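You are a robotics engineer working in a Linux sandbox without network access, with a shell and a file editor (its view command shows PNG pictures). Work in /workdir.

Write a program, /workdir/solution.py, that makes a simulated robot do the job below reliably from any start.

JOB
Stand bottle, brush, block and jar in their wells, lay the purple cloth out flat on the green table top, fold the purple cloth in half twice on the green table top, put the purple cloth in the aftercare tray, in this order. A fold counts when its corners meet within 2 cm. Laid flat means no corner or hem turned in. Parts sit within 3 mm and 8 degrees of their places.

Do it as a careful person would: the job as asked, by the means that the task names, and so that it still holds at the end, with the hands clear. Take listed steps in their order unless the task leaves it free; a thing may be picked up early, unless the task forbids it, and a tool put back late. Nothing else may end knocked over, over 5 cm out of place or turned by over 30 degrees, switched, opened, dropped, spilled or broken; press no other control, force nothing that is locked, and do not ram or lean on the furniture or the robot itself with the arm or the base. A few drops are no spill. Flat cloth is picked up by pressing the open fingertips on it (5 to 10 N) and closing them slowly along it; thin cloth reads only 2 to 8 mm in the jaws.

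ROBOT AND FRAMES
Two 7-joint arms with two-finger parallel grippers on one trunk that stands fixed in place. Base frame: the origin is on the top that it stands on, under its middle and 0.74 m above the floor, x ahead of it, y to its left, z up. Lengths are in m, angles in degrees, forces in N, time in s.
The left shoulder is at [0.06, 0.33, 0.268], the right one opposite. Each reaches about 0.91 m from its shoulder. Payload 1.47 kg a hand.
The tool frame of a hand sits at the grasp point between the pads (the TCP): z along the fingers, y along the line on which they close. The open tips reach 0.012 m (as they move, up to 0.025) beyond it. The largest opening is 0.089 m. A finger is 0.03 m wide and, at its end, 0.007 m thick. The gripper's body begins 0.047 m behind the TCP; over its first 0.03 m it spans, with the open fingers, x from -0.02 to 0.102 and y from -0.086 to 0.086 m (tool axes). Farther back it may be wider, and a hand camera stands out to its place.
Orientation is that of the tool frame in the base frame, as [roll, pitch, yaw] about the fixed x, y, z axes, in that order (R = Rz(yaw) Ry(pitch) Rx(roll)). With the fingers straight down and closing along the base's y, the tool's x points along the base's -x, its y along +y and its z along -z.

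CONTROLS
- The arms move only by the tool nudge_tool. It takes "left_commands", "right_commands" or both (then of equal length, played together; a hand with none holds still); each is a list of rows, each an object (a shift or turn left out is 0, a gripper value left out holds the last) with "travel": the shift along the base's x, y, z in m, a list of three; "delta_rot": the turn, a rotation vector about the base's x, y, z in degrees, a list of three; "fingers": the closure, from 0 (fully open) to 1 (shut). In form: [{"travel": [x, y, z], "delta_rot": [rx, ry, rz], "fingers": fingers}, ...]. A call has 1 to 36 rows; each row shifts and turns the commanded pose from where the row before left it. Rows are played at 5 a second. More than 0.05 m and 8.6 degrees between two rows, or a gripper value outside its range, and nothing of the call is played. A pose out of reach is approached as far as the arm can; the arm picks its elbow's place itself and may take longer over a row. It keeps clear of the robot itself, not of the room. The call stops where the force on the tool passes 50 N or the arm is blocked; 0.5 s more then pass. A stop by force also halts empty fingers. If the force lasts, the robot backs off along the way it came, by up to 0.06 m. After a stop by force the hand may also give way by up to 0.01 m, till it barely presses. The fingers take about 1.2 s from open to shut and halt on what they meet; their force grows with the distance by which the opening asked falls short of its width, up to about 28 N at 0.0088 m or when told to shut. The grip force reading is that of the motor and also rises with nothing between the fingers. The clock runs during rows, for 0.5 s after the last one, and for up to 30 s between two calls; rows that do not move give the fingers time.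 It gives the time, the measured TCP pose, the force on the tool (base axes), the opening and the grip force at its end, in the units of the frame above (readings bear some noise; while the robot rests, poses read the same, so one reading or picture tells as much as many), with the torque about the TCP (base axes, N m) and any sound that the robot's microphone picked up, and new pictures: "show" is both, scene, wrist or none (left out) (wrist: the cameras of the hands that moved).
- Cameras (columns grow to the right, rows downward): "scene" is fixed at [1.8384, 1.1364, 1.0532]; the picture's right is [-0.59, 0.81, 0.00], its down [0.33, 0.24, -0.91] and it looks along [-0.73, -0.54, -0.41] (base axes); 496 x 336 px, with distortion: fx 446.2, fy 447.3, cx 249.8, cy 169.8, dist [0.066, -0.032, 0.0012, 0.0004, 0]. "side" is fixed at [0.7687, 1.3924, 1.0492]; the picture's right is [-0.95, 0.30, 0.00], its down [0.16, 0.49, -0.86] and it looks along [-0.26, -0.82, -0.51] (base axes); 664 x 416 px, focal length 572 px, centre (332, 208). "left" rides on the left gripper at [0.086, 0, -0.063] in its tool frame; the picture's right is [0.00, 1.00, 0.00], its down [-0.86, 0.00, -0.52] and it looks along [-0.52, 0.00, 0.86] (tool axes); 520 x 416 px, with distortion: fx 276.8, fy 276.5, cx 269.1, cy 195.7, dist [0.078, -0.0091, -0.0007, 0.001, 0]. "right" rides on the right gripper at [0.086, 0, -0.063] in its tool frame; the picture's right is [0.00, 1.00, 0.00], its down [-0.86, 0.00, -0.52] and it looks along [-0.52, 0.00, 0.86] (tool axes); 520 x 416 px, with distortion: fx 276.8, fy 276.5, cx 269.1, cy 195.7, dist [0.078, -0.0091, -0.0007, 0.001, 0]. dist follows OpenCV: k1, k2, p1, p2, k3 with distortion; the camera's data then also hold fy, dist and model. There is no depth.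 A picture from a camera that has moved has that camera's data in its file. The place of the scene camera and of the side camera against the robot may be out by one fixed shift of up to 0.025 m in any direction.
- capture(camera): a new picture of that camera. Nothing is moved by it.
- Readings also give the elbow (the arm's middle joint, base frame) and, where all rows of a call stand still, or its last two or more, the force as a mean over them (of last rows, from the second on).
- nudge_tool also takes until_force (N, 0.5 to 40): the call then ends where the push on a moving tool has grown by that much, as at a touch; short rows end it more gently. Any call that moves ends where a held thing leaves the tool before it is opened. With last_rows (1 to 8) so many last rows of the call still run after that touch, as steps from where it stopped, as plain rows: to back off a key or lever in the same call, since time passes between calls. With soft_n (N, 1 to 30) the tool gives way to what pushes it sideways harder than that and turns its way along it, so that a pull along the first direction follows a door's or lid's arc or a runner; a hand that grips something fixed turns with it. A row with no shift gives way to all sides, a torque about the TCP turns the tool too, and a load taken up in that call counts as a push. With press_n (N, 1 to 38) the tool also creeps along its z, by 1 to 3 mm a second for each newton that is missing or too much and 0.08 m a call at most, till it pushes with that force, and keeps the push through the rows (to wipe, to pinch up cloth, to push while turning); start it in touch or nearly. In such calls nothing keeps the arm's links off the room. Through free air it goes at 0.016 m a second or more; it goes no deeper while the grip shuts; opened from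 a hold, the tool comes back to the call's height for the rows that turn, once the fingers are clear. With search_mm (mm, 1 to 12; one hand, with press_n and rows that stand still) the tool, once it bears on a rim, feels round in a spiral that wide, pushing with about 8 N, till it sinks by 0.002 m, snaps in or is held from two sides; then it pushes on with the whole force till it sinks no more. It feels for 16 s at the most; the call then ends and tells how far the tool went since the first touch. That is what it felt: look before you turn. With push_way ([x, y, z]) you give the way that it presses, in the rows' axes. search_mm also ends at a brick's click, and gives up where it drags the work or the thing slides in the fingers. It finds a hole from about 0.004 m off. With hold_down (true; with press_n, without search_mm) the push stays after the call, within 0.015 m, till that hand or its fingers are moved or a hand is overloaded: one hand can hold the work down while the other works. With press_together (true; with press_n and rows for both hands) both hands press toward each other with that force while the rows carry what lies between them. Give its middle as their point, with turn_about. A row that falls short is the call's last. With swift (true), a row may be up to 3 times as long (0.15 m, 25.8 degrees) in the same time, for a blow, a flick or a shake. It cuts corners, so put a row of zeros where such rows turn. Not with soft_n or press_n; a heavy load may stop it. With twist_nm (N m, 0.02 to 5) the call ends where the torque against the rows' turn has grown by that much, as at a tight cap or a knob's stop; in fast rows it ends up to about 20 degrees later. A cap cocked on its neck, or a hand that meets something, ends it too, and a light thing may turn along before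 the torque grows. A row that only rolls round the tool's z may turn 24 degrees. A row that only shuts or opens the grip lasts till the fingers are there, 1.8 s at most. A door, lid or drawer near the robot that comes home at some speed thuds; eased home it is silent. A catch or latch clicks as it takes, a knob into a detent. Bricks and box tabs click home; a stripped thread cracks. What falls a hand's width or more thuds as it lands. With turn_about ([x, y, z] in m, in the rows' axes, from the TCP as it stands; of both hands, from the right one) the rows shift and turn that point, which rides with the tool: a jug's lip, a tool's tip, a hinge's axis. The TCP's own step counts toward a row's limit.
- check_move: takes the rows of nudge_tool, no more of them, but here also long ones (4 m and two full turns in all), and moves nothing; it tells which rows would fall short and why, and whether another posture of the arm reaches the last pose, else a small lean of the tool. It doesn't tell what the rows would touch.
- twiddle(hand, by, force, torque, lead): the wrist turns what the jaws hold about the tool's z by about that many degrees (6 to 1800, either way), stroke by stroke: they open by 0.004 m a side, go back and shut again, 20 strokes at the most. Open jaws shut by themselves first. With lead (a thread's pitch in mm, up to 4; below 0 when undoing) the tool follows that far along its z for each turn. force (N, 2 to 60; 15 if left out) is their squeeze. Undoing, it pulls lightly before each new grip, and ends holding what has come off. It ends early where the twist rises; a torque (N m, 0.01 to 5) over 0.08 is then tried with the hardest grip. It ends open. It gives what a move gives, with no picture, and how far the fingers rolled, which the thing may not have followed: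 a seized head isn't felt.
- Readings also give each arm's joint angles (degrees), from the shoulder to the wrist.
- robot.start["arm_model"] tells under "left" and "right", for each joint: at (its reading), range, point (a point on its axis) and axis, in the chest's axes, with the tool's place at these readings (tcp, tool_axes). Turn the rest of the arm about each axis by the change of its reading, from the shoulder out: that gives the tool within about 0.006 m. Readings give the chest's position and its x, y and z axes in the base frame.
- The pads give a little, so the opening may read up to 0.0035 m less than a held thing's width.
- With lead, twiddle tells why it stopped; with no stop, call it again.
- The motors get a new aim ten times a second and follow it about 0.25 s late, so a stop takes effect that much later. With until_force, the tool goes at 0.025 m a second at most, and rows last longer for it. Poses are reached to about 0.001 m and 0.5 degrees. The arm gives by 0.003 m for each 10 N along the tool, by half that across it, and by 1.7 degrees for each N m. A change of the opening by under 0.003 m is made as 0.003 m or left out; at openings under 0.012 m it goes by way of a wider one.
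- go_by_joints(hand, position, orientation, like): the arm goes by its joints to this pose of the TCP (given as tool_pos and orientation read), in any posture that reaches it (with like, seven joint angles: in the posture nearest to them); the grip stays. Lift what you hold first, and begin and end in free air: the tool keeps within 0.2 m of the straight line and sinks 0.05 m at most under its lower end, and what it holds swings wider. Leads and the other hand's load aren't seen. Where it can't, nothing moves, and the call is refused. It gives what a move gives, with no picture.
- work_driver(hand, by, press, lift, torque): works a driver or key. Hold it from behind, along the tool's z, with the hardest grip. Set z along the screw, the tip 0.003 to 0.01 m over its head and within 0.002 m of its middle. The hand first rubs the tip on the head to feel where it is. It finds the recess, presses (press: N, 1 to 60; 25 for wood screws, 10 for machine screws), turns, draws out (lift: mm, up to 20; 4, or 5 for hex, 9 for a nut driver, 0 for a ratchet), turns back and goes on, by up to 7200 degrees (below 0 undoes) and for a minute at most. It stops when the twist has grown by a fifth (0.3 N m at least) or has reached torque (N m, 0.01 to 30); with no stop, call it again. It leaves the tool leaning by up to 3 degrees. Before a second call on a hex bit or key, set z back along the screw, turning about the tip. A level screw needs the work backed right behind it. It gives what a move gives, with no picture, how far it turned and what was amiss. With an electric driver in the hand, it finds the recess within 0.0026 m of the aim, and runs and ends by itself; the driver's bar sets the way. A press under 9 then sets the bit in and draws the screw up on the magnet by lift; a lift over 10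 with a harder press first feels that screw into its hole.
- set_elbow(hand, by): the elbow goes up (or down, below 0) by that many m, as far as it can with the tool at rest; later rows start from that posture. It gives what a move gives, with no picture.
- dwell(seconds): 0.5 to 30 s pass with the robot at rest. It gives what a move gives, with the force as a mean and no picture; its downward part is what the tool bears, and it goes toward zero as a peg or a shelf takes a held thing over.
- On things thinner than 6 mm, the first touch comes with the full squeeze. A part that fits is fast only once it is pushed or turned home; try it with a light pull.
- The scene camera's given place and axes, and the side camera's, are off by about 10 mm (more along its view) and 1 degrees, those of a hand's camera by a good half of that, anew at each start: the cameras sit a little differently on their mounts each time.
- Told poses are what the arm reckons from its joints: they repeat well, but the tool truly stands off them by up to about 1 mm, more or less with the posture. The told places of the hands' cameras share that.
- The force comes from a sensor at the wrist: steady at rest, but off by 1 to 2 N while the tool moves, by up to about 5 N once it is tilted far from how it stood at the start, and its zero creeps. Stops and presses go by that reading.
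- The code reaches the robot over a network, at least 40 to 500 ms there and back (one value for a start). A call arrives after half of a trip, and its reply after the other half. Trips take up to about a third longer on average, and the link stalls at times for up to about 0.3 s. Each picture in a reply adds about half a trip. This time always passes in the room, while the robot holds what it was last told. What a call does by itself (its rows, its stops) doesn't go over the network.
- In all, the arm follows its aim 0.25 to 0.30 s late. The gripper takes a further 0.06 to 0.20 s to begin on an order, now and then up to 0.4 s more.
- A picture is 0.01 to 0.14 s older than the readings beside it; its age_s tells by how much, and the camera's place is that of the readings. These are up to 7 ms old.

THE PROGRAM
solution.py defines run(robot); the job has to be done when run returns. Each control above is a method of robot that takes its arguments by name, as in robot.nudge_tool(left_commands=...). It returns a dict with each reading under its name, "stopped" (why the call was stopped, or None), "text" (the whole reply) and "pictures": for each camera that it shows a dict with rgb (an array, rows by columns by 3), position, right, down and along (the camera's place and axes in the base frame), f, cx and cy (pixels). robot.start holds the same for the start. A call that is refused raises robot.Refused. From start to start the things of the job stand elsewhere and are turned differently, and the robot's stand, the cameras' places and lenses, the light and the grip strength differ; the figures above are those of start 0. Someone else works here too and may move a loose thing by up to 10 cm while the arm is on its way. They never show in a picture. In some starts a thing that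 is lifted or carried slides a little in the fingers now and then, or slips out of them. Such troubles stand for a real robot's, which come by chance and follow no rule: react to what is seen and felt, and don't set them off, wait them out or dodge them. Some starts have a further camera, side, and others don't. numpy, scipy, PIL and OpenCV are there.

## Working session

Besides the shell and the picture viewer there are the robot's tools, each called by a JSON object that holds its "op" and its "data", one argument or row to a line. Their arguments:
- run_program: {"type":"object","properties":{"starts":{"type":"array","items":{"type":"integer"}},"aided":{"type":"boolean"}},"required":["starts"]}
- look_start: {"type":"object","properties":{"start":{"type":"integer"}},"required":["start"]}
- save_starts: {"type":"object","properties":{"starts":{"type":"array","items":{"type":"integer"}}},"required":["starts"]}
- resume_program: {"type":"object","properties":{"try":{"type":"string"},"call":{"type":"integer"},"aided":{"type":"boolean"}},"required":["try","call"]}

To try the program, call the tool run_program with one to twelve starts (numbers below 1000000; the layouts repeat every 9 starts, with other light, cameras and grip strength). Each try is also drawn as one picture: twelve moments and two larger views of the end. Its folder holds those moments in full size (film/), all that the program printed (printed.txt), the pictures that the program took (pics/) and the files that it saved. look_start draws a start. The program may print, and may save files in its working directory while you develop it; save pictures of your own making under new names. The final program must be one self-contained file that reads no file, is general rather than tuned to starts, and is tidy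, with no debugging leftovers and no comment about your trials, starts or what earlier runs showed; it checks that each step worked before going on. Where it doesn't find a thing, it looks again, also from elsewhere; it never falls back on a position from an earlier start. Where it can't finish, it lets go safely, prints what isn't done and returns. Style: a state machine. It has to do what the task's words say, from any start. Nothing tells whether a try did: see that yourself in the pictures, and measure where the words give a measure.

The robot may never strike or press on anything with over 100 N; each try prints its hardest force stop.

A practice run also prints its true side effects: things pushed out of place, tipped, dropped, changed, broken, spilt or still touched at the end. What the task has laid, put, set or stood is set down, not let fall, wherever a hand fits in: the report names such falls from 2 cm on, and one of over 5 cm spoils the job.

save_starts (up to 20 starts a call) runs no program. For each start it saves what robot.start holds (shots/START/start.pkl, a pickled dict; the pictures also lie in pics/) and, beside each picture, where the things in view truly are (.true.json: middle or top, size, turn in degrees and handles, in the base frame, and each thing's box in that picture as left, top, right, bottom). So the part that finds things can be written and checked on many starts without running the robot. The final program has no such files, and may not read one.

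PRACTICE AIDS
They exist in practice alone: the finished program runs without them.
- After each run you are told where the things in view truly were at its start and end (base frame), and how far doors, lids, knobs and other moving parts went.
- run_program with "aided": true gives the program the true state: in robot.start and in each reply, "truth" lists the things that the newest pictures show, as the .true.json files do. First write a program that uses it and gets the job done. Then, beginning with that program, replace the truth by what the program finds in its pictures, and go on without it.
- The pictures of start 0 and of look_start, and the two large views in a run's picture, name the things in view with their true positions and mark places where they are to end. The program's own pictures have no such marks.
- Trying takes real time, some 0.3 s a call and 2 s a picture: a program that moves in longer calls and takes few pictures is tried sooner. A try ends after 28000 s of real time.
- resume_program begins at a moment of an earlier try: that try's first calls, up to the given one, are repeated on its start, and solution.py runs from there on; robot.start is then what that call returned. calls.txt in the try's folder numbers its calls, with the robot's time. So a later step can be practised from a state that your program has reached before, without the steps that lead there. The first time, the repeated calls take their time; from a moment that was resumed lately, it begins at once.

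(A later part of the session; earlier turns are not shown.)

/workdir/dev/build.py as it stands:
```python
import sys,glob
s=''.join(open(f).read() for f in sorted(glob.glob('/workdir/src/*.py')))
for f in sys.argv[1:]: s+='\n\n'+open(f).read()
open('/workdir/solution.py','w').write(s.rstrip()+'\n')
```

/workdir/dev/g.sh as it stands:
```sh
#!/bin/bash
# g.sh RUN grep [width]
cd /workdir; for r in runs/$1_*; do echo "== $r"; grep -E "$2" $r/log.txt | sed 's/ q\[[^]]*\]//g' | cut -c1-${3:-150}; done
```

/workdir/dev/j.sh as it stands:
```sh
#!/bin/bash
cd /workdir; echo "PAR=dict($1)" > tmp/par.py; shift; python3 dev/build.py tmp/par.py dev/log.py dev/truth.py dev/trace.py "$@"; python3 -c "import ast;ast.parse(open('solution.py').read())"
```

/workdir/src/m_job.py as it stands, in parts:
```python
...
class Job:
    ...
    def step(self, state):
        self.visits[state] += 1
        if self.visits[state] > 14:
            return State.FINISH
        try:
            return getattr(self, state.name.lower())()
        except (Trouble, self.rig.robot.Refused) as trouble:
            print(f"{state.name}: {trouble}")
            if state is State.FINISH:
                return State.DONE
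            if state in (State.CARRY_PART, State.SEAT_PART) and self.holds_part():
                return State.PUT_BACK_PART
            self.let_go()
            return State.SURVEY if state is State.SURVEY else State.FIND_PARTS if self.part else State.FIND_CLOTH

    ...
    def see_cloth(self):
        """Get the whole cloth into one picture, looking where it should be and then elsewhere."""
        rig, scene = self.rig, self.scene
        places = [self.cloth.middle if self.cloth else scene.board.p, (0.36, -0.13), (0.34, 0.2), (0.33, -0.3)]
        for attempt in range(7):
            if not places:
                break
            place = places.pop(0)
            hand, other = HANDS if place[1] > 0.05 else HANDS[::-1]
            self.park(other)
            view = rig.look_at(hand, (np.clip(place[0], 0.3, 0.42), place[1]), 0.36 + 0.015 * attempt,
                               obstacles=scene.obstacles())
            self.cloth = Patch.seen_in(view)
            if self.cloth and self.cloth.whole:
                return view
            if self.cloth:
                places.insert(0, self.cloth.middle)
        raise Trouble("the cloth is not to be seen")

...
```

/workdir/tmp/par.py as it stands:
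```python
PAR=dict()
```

View /workdir/tmp/o.png

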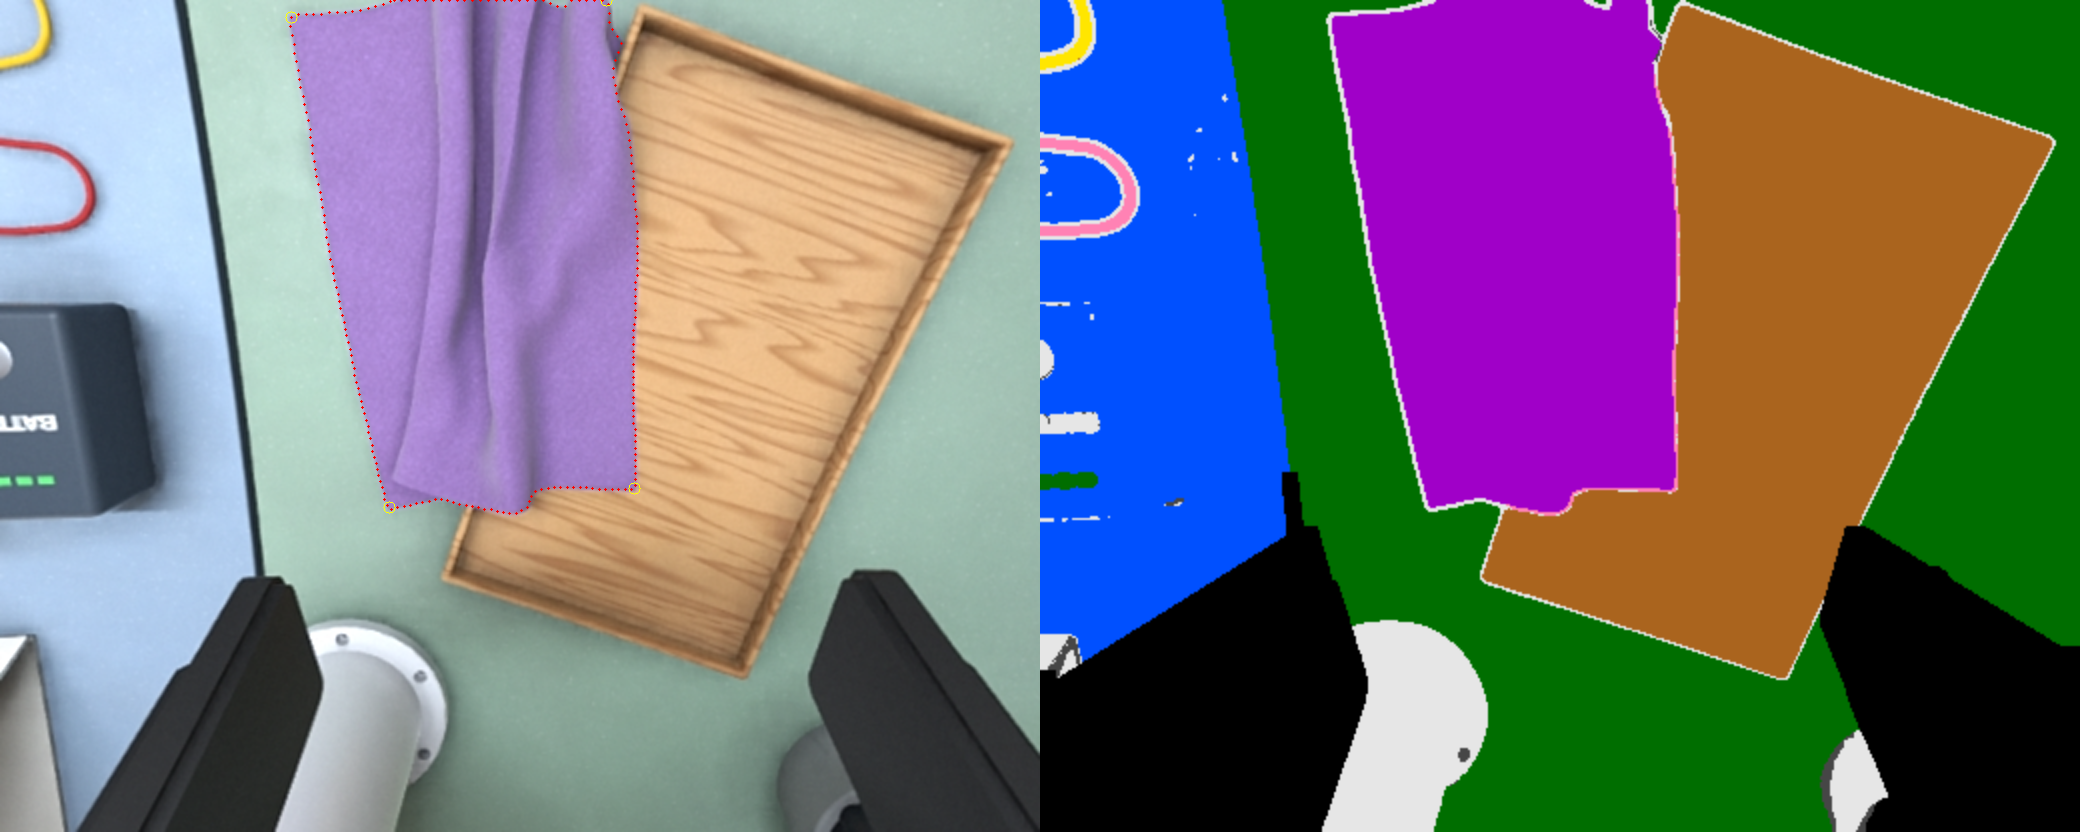

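```bash
cd /workdir && sed -i 's/0.36 + 0.015 \* attempt/0.39 + 0.01 * attempt/' src/m_job.py && sed -i 's/if self.visits\[state\] > 14:/if self.visits[state] > (3 if state in (State.LAY_FLAT, State.DRAW_CLOTH, State.FOLD_ONCE, State.FOLD_TWICE) else 14):/' src/m_job.py && dev/j.sh ""
```

```text
(no output)
```

{"op": "run_program", "data": {
  "starts": [19,21,22,24,26,27],
  "aided": true
}}

```text
start 19: the program ran to its end; ended at 407 s after 193 calls; force stops 0; side effects: none; picture: runs/054_start19/film.png
truly, at the start (base frame, m): aftercare tray middle [0.288, -0.376, 0.014], turned 89.0 degrees; chain wash bottle middle [0.164, -0.109, 0.04], turned 126.0 degrees; chain brush middle [0.238, -0.128, 0.038], turned 94.0 degrees; buffing block middle [0.415, -0.167, 0.03], turned 61.0 degrees; polish jar middle [0.486, -0.286, 0.021], turned 66.0 degrees; purple cloth middle [0.341, 0.232, 0.012], its own corners [[0.458, 0.135, 0.026], [0.464, 0.327, 0.003], [0.195, 0.302, 0.001], [0.205, 0.142, 0.007]], 63% lying open; green table top top [0.185, -0.072, 0.0], turned -90.0 degrees; aftercare tray top [0.32, -0.376, 0.004], turned -91.0 degrees; wooden tray middle [0.299, 0.153, 0.009], turned 81.0 degrees
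truly, at the end (base frame, m): aftercare tray middle [0.288, -0.376, 0.014], turned 89.0 degrees; chain wash bottle middle [0.195, -0.442, 0.044], turned 126.0 degrees; chain brush middle [0.196, -0.4, 0.042], turned 74.0 degrees; buffing block middle [0.196, -0.362, 0.034], turned 90.0 degrees; polish jar middle [0.197, -0.313, 0.025], turned 67.0 degrees; purple cloth middle [0.341, 0.232, 0.012], its own corners [[0.458, 0.135, 0.026], [0.464, 0.327, 0.003], [0.195, 0.302, 0.001], [0.205, 0.142, 0.007]], 63% lying open; green table top top [0.185, -0.072, 0.0], turned -90.0 degrees; aftercare tray top [0.32, -0.376, 0.004], turned -91.0 degrees; wooden tray middle [0.299, 0.153, 0.009], turned 81.0 degrees; battery pack middle [0.27, 0.468, 0.025], turned 90.0 degrees; red lead middle [0.385, 0.538, 0.003]; lens stand middle [0.269, 0.57, 0.055], turned 90.0 degrees

start 21: the program ran to its end; ended at 258 s after 112 calls; force stops 0; side effects: none; picture: runs/054_start21/film.png
truly, at the start (base frame, m): aftercare tray middle [0.369, -0.384, 0.014], turned 89.0 degrees; chain wash bottle middle [0.346, -0.155, 0.04], turned 124.0 degrees; chain brush middle [0.2, -0.131, 0.038], turned 78.0 degrees; buffing block middle [0.333, -0.235, 0.03], turned 71.0 degrees; polish jar middle [0.481, -0.157, 0.021], turned 67.0 degrees; purple cloth middle [0.341, 0.231, 0.015], its own corners [[0.459, 0.183, 0.006], [0.465, 0.319, 0.023], [0.198, 0.301, 0.006], [0.205, 0.143, 0.007]], 60% lying open; green table top top [0.185, -0.072, 0.0], turned -90.0 degrees; aftercare tray top [0.401, -0.384, 0.004], turned -91.0 degrees; wooden tray middle [0.303, 0.222, 0.009], turned 91.0 degrees
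truly, at the end (base frame, m): aftercare tray middle [0.369, -0.385, 0.014], turned 88.0 degrees; chain wash bottle middle [0.274, -0.449, 0.044], turned 123.0 degrees; chain brush middle [0.276, -0.407, 0.042], turned 32.0 degrees; buffing block middle [0.276, -0.369, 0.034], turned 88.0 degrees; polish jar middle [0.279, -0.321, 0.025], turned 67.0 degrees; purple cloth middle [0.368, -0.132, 0.004], its own corners [[0.399, -0.141, 0.001], [0.494, 0.003, 0.002], [0.218, -0.023, 0.001], [0.281, -0.205, 0.002]], 79% lying open; green table top top [0.185, -0.072, 0.0], turned -90.0 degrees; aftercare tray top [0.4, -0.386, 0.004], turned -92.0 degrees; wooden tray middle [0.303, 0.222, 0.009], turned 91.0 degrees; battery pack middle [0.27, 0.468, 0.025], turned 90.0 degrees; red lead middle [0.385, 0.538, 0.003]; yellow lead middle [0.465, 0.538, 0.003]; lens stand middle [0.269, 0.57, 0.055], turned 90.0 degrees

start 22: the program ran to its end; ended at 298 s after 110 calls; force stops 0; side effects: none; picture: runs/054_start22/film.png
truly, at the start (base frame, m): aftercare tray middle [0.339, -0.39, 0.014], turned 84.0 degrees; chain wash bottle middle [0.207, -0.148, 0.04], turned 53.0 degrees; chain brush middle [0.245, -0.201, 0.038], turned 113.0 degrees; buffing block middle [0.321, -0.172, 0.03], turned 81.0 degrees; polish jar middle [0.432, -0.148, 0.021], turned 116.0 degrees; purple cloth middle [0.341, 0.232, 0.013], its own corners [[0.452, 0.19, 0.009], [0.468, 0.327, 0.003], [0.196, 0.3, 0.001], [0.204, 0.144, 0.007]], 61% lying open; green table top top [0.185, -0.072, 0.0], turned -90.0 degrees; aftercare tray top [0.371, -0.393, 0.004], turned -96.0 degrees; wooden tray middle [0.271, 0.138, 0.009], turned 94.0 degrees
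truly, at the end (base frame, m): aftercare tray middle [0.339, -0.391, 0.014], turned 84.0 degrees; chain wash bottle middle [0.24, -0.448, 0.044], turned 52.0 degrees; chain brush middle [0.245, -0.406, 0.042], turned 67.0 degrees; buffing block middle [0.248, -0.368, 0.034], turned 84.0 degrees; polish jar middle [0.254, -0.321, 0.025], turned 116.0 degrees; purple cloth middle [0.363, -0.137, 0.004], its own corners [[0.419, -0.154, 0.001], [0.462, 0.02, 0.003], [0.193, -0.057, 0.001], [0.367, -0.185, 0.001]], 81% lying open; green table top top [0.185, -0.072, 0.0], turned -90.0 degrees; aftercare tray top [0.371, -0.394, 0.004], turned -96.0 degrees; wooden tray middle [0.271, 0.138, 0.009], turned 94.0 degrees; battery pack middle [0.27, 0.468, 0.025], turned 90.0 degrees; red lead middle [0.385, 0.538, 0.003]; yellow lead middle [0.465, 0.538, 0.003]; lens stand middle [0.269, 0.57, 0.055], turned 90.0 degrees

start 24: the program ran to its end; ended at 338 s after 149 calls; force stops 0; side effects: none; picture: runs/054_start24/film.png
truly, at the start (base frame, m): aftercare tray middle [0.378, -0.396, 0.014], turned 88.0 degrees; chain wash bottle middle [0.306, -0.148, 0.04], turned 52.0 degrees; chain brush middle [0.245, -0.127, 0.038], turned 65.0 degrees; buffing block middle [0.349, -0.235, 0.03], turned 117.0 degrees; polish jar middle [0.416, -0.135, 0.021], turned 98.0 degrees; purple cloth middle [0.341, 0.235, 0.011], its own corners [[0.455, 0.157, 0.001], [0.467, 0.328, 0.003], [0.196, 0.299, 0.001], [0.208, 0.145, 0.006]], 61% lying open; green table top top [0.185, -0.072, 0.0], turned -90.0 degrees; aftercare tray top [0.41, -0.398, 0.004], turned -92.0 degrees; wooden tray middle [0.277, 0.115, 0.009], turned 70.0 degrees
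truly, at the end (base frame, m): aftercare tray middle [0.379, -0.394, 0.014], turned 88.0 degrees; chain wash bottle middle [0.285, -0.457, 0.044], turned 52.0 degrees; chain brush middle [0.285, -0.415, 0.042], turned 45.0 degrees; buffing block middle [0.287, -0.378, 0.034], turned 88.0 degrees; polish jar middle [0.29, -0.329, 0.025], turned 98.0 degrees; purple cloth middle [0.357, -0.141, 0.004], its own corners [[0.359, -0.133, 0.001], [0.476, 0.003, 0.003], [0.203, -0.045, 0.001], [0.335, -0.217, 0.001]], 78% lying open; green table top top [0.185, -0.072, 0.0], turned -90.0 degrees; aftercare tray top [0.411, -0.395, 0.004], turned -92.0 degrees; wooden tray middle [0.282, 0.148, 0.009], turned 78.0 degrees; battery pack middle [0.27, 0.468, 0.025], turned 90.0 degrees; red lead middle [0.385, 0.538, 0.003]; yellow lead middle [0.465, 0.538, 0.003]; lens stand middle [0.269, 0.57, 0.055], turned 90.0 degrees

start 26: the program ran to its end; ended at 391 s after 210 calls; force stops 0; side effects: none; picture: runs/054_start26/film.png
truly, at the start (base frame, m): aftercare tray middle [0.301, -0.399, 0.014], turned 85.0 degrees; chain wash bottle middle [0.176, -0.23, 0.04], turned 62.0 degrees; chain brush middle [0.257, -0.221, 0.038], turned 96.0 degrees; buffing block middle [0.328, -0.251, 0.03], turned 90.0 degrees; polish jar middle [0.472, -0.19, 0.021], turned 129.0 degrees; purple cloth middle [0.341, 0.238, 0.01], its own corners [[0.447, 0.18, 0.001], [0.468, 0.328, 0.003], [0.196, 0.3, 0.001], [0.207, 0.143, 0.007]], 61% lying open; green table top top [0.185, -0.072, 0.0], turned -90.0 degrees; aftercare tray top [0.333, -0.401, 0.004], turned -95.0 degrees; wooden tray middle [0.272, 0.119, 0.009], turned 103.0 degrees
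truly, at the end (base frame, m): aftercare tray middle [0.3, -0.399, 0.014], turned 85.0 degrees; chain wash bottle middle [0.203, -0.458, 0.044], turned 62.0 degrees; chain brush middle [0.206, -0.416, 0.042], turned 51.0 degrees; buffing block middle [0.208, -0.379, 0.034], turned 86.0 degrees; polish jar middle [0.213, -0.33, 0.025], turned 129.0 degrees; purple cloth middle [0.341, 0.238, 0.01], its own corners [[0.447, 0.18, 0.001], [0.468, 0.328, 0.003], [0.196, 0.3, 0.001], [0.207, 0.143, 0.007]], 61% lying open; green table top top [0.185, -0.072, 0.0], turned -90.0 degrees; aftercare tray top [0.332, -0.401, 0.004], turned -95.0 degrees; wooden tray middle [0.272, 0.119, 0.009], turned 103.0 degrees; battery pack middle [0.27, 0.468, 0.025], turned 90.0 degrees; red lead middle [0.385, 0.538, 0.003]; lens stand middle [0.269, 0.57, 0.055], turned 90.0 degrees

start 27: the program ran to its end; ended at 284 s after 119 calls; force stops 0; side effects: none; picture: runs/054_start27/film.png
truly, at the start (base frame, m): aftercare tray middle [0.339, -0.394, 0.014], turned 86.0 degrees; chain wash bottle middle [0.187, -0.213, 0.04], turned 103.0 degrees; chain brush middle [0.267, -0.153, 0.038], turned 98.0 degrees; buffing block middle [0.357, -0.254, 0.03], turned 100.0 degrees; polish jar middle [0.466, -0.193, 0.021], turned 91.0 degrees; purple cloth middle [0.341, 0.232, 0.013], its own corners [[0.457, 0.168, 0.001], [0.467, 0.328, 0.003], [0.196, 0.3, 0.001], [0.206, 0.143, 0.007]], 62% lying open; green table top top [0.185, -0.072, 0.0], turned -90.0 degrees; aftercare tray top [0.371, -0.396, 0.004], turned -94.0 degrees; wooden tray middle [0.228, 0.145, 0.009], turned 85.0 degrees
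truly, at the end (base frame, m): aftercare tray middle [0.336, -0.395, 0.014], turned 84.0 degrees; chain wash bottle middle [0.237, -0.453, 0.044], turned 101.0 degrees; chain brush middle [0.241, -0.41, 0.042], turned 76.0 degrees; buffing block middle [0.245, -0.373, 0.034], turned 82.0 degrees; polish jar middle [0.25, -0.325, 0.025], turned 91.0 degrees; purple cloth middle [0.384, -0.121, 0.004], its own corners [[0.463, -0.169, 0.001], [0.51, -0.002, 0.003], [0.233, -0.006, 0.001], [0.333, -0.139, 0.001]], 72% lying open; green table top top [0.185, -0.072, 0.0], turned -90.0 degrees; aftercare tray top [0.368, -0.399, 0.004], turned -96.0 degrees; wooden tray middle [0.228, 0.145, 0.009], turned 85.0 degrees; battery pack middle [0.27, 0.468, 0.025], turned 90.0 degrees; red lead middle [0.385, 0.538, 0.003]; yellow lead middle [0.465, 0.538, 0.003]; lens stand middle [0.269, 0.57, 0.055], turned 90.0 degrees
```

```bash
cd /workdir && dev/g.sh 054 '^> [A-Z_]+:|Traceback|Error|^> (cloth|spot|draw|pair|pinched|edge|TRUE cloth)' 200 | head -120
```

```text
== runs/054_start19
> FIND_PARTS: the brush is not to be seen
> FIND_PARTS: the brush is not to be seen
> FIND_PARTS: the brush is not to be seen
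> FIND_PARTS: the brush is not to be seen
> FIND_PARTS: the brush is not to be seen
> FIND_PARTS: the brush is not to be seen
> FIND_PARTS: the brush is not to be seen
> FIND_PARTS: the brush is not to be seen
> FIND_PARTS: the brush is not to be seen
> FIND_PARTS: the brush is not to be seen
> FIND_PARTS: the brush is not to be seen
> FIND_PARTS: the brush is not to be seen
> FIND_PARTS: the brush is not to be seen
> REACH_PART: no clear way to move the brush
== runs/054_start21
> edge 0.0 0 0.54
> cloth [[0.2054, 0.1452], [0.4721, 0.1603], [0.4716, 0.3215], [0.1987, 0.3009]] [0.2671 0.1612 0.2736 0.1559] 0.61 [np.float64(0.0105), np.float64(0.0215), np.float64(0.0474)]
> TRUE cloth [[459, 183, 6], [465, 319, 23], [198, 301, 6], [205, 143, 7]] dist [137, 286, 257, 268, 314, 158] {'lies_open': 0.6}
> spot [ 0.3835 -0.109   0.    ] 0.0 0.0350993375298573
> spot [ 0.3835 -0.109   0.    ] 0.0 0.0350993375298573
> draw [0.3226 0.1649 0.    ] 0.007246283365780711 [ 0.3695 -0.2372  0.004 ]
> pinched [0.0019]
> edge 1.0 80 0.5445333482503538
> cloth [[0.3284, -0.2624], [0.4956, -0.1644], [0.4929, 0.0017], [0.2213, -0.0241]] [0.1938 0.1661 0.2727 0.2613] 0.768 [np.float64(0.0141), np.float64(0.0494)]
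> TRUE cloth [[399, -141, 1], [494, 3, 2], [218, -23, 1], [281, -205, 2]] dist [173, 216, 134, 277, 298, 193] {'lies_open': 0.79}
> pair 0.008 None
> LAY_FLAT: the arms cannot take this together
> edge 0.0 0 0.5445333482503538
> cloth [[0.3285, -0.2608], [0.4971, -0.1618], [0.4935, 0.0015], [0.2222, -0.0235]] [0.1955 0.1634 0.2724 0.26  ] 0.765 [np.float64(0.0137)]
> TRUE cloth [[399, -141, 1], [494, 3, 2], [218, -23, 1], [281, -205, 2]] dist [173, 216, 134, 277, 298, 193] {'lies_open': 0.79}
> pair 0.008 None
> LAY_FLAT: the arms cannot take this together
> edge 0.0 0 0.5445333482503538
> cloth [[0.3283, -0.26], [0.4977, -0.1605], [0.4937, 0.0013], [0.2223, -0.0234]] [0.1964 0.1619 0.2725 0.2592] 0.765 [np.float64(0.0143)]
> TRUE cloth [[399, -141, 1], [494, 3, 2], [218, -23, 1], [281, -205, 2]] dist [173, 216, 134, 277, 298, 193] {'lies_open': 0.79}
> pair 0.008 None
> LAY_FLAT: the arms cannot take this together
> edge 0.0 0 0.5445333482503538
> cloth [[0.3283, -0.2611], [0.4965, -0.1624], [0.493, 0.0024], [0.2214, -0.0242]] [0.195  0.1648 0.2729 0.2599] 0.766 [np.float64(0.0116)]
> TRUE cloth [[399, -141, 1], [494, 3, 2], [218, -23, 1], [281, -205, 2]] dist [173, 216, 134, 277, 298, 193] {'lies_open': 0.79}
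== runs/054_start22
> edge 0.0 0 0.54
> cloth [[0.2018, 0.1446], [0.4687, 0.1629], [0.4627, 0.3254], [0.1958, 0.2986]] [0.2676 0.1626 0.2683 0.1542] 0.606 [np.float64(0.0153), np.float64(0.0181), np.float64(0.0397), np.float64(0.0402), np
> TRUE cloth [[452, 190, 9], [468, 327, 3], [196, 300, 1], [204, 144, 7]] dist [138, 279, 252, 273, 321, 156] {'lies_open': 0.61}
> spot [ 0.3835 -0.124   0.    ] 0.0 0.01776523567376953
> spot [ 0.3835 -0.124   0.    ] 0.0 0.01776523567376953
> draw [0.3275 0.1636 0.    ] 0.043207156110243276 [ 0.3795 -0.2476  0.004 ]
> pinched [0.0023]
> edge 1.0 72 0.5437997977099854
> cloth [[0.3524, -0.2701], [0.4951, -0.1659], [0.4599, 0.0182], [0.1954, -0.0592]] [0.1766 0.1875 0.2756 0.2629] 0.779 [np.float64(0.012)]
> TRUE cloth [[419, -154, 1], [462, 20, 3], [193, -57, 1], [367, -185, 1]] dist [179, 246, 61, 280, 226, 216] {'lies_open': 0.81}
> pair 0.008 None
> LAY_FLAT: the arms cannot take this together
> edge 0.0 0 0.5437997977099854
> cloth [[0.3549, -0.2705], [0.4947, -0.1656], [0.459, 0.0197], [0.1956, -0.0565]] [0.1748 0.1887 0.2743 0.2668] 0.779 [np.float64(0.0106)]
> TRUE cloth [[419, -154, 1], [462, 20, 3], [193, -57, 1], [367, -185, 1]] dist [179, 246, 61, 280, 226, 216] {'lies_open': 0.81}
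> pair 0.008 None
> LAY_FLAT: the arms cannot take this together
> edge 0.0 0 0.5437997977099854
> cloth [[0.3531, -0.2706], [0.4959, -0.1648], [0.4591, 0.019], [0.1957, -0.0574]] [0.1778 0.1875 0.2742 0.265 ] 0.781 [np.float64(0.0126), np.float64(0.0497)]
> TRUE cloth [[419, -154, 1], [462, 20, 3], [193, -57, 1], [367, -185, 1]] dist [179, 246, 61, 280, 226, 216] {'lies_open': 0.81}
> pair 0.008 None
> LAY_FLAT: the arms cannot take this together
> edge 0.0 0 0.5437997977099854
> cloth [[0.3549, -0.2714], [0.4958, -0.1655], [0.4602, 0.0178], [0.1966, -0.0568]] [0.1763 0.1867 0.274  0.2666] 0.78 [np.float64(0.0135)]
> TRUE cloth [[419, -154, 1], [462, 20, 3], [193, -57, 1], [367, -185, 1]] dist [179, 246, 61, 280, 226, 216] {'lies_open': 0.81}
== runs/054_start24
> SEAT_PART: the block does not go into its well
> edge 0.0 0 0.54
> cloth [[0.2095, 0.1465], [0.4717, 0.1658], [0.4669, 0.3267], [0.1985, 0.2984]] [0.2629 0.1609 0.2699 0.1523] 0.593 [np.float64(0.0149), np.float64(0.0243), np.float64(0.0529)]
> TRUE cloth [[455, 157, 1], [467, 328, 3], [196, 299, 1], [208, 145, 6]] dist [171, 295, 247, 273, 317, 155] {'lies_open': 0.61}
> spot [ 0.3835 -0.13    0.    ] 0.0 -0.004999999999999994
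> spot [ 0.3788 -0.139   0.    ] -2.0 0.017654863577108108
> draw [0.3038 0.1998 0.    ] 0.008108191354808482 [ 0.3548 -0.2455  0.004 ]
> pinched [0.0027]
> edge 1.0 54 0.5438789568035254
> cloth [[0.311, -0.2736], [0.4826, -0.1376], [0.4744, 0.0022], [0.2055, -0.0464]] [0.219  0.1401 0.2732 0.2505] 0.746 [np.float64(0.0141)]
> TRUE cloth [[359, -133, 1], [476, 3, 3], [203, -45, 1], [335, -217, 1]] dist [179, 179, 87, 277, 261, 217] {'lies_open': 0.78}
> pair 0.008 None
> LAY_FLAT: the arms cannot take this together
> edge 0.0 0 0.5438789568035254
> cloth [[0.311, -0.2729], [0.4818, -0.1395], [0.4736, 0.0028], [0.2059, -0.045]] [0.2167 0.1426 0.2719 0.251 ] 0.746 [np.float64(0.0131)]
> TRUE cloth [[359, -133, 1], [476, 3, 3], [203, -45, 1], [335, -217, 1]] dist [179, 179, 87, 277, 261, 217] {'lies_open': 0.78}
> pair 0.008 None
> LAY_FLAT: the arms cannot take this together
> edge 0.0 0 0.5438789568035254
> cloth [[0.3071, -0.2708], [0.4821, -0.1388], [0.4744, 0.0011], [0.2053, -0.0457]] [0.2192 0.1402 0.2732 0.2471] 0.746 [np.float64(0.0143)]
> TRUE cloth [[359, -133, 1], [476, 3, 3], [203, -45, 1], [335, -217, 1]] dist [179, 179, 87, 277, 261, 217] {'lies_open': 0.78}
> pair 0.008 None
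> LAY_FLAT: the arms cannot take this together
> edge 0.0 0 0.5438789568035254
> cloth [[0.3093, -0.2723], [0.4839, -0.1366], [0.4751, 0.001], [0.2059, -0.0458]] [0.2212 0.1379 0.2732 0.249 ] 0.746 [np.float64(0.0137)]
> TRUE cloth [[359, -133, 1], [476, 3, 3], [203, -45, 1], [335, -217, 1]] dist [179, 179, 87, 277, 261, 217] {'lies_open': 0.78}
== runs/054_start26
> REACH_PART: no clear way to move the bottle
> FIND_PARTS: the brush is not to be seen
> FIND_PARTS: the brush is not to be seen
> FIND_PARTS: the brush is not to be seen
> FIND_PARTS: the brush is not to be seen
> FIND_PARTS: the brush is not to be seen
> FIND_PARTS: the brush is not to be seen
> FIND_PARTS: the brush is not to be seen
> FIND_PARTS: the brush is not to be seen
> FIND_PARTS: the brush is not to be seen
> FIND_PARTS: the brush is not to be seen
> FIND_PARTS: the brush is not to be seen
> FIND_PARTS: the brush is not to be seen
> FIND_PARTS: the brush is not to be seen
== runs/054_start27
> edge 0.0 0 0.54
> cloth [[0.204, 0.1444], [0.4695, 0.1561], [0.4632, 0.3271], [0.1964, 0.2987]] [0.2658 0.1711 0.2683 0.1545] 0.609 [np.float64(0.015), np.float64(0.0227), np.float64(0.0399), np.float64(0.0433), np.f
> TRUE cloth [[457, 168, 1], [467, 328, 3], [196, 300, 1], [206, 143, 7]] dist [160, 292, 252, 272, 320, 157] {'lies_open': 0.62}
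> spot [ 0.3742 -0.13    0.    ] -4.0 0.022806943808362748
> spot [ 0.3742 -0.13    0.    ] -4.0 0.022806943808362748
> draw [0.3287 0.1657 0.    ] 0.03531623654279844 [ 0.3702 -0.2508  0.004 ]
> pinched [0.0019]
> edge 1.0 80 0.5456574623962978
> cloth [[0.3582, -0.2436], [0.5027, -0.2064], [0.5105, -0.0028], [0.2367, -0.0068]] [0.1493 0.2038 0.2738 0.2661] 0.695 [np.float64(0.0139)]
> TRUE cloth [[463, -169, 1], [510, -2, 3], [233, -6, 1], [333, -139, 1]] dist [173, 282, 133, 277, 224, 166] {'lies_open': 0.72}
```

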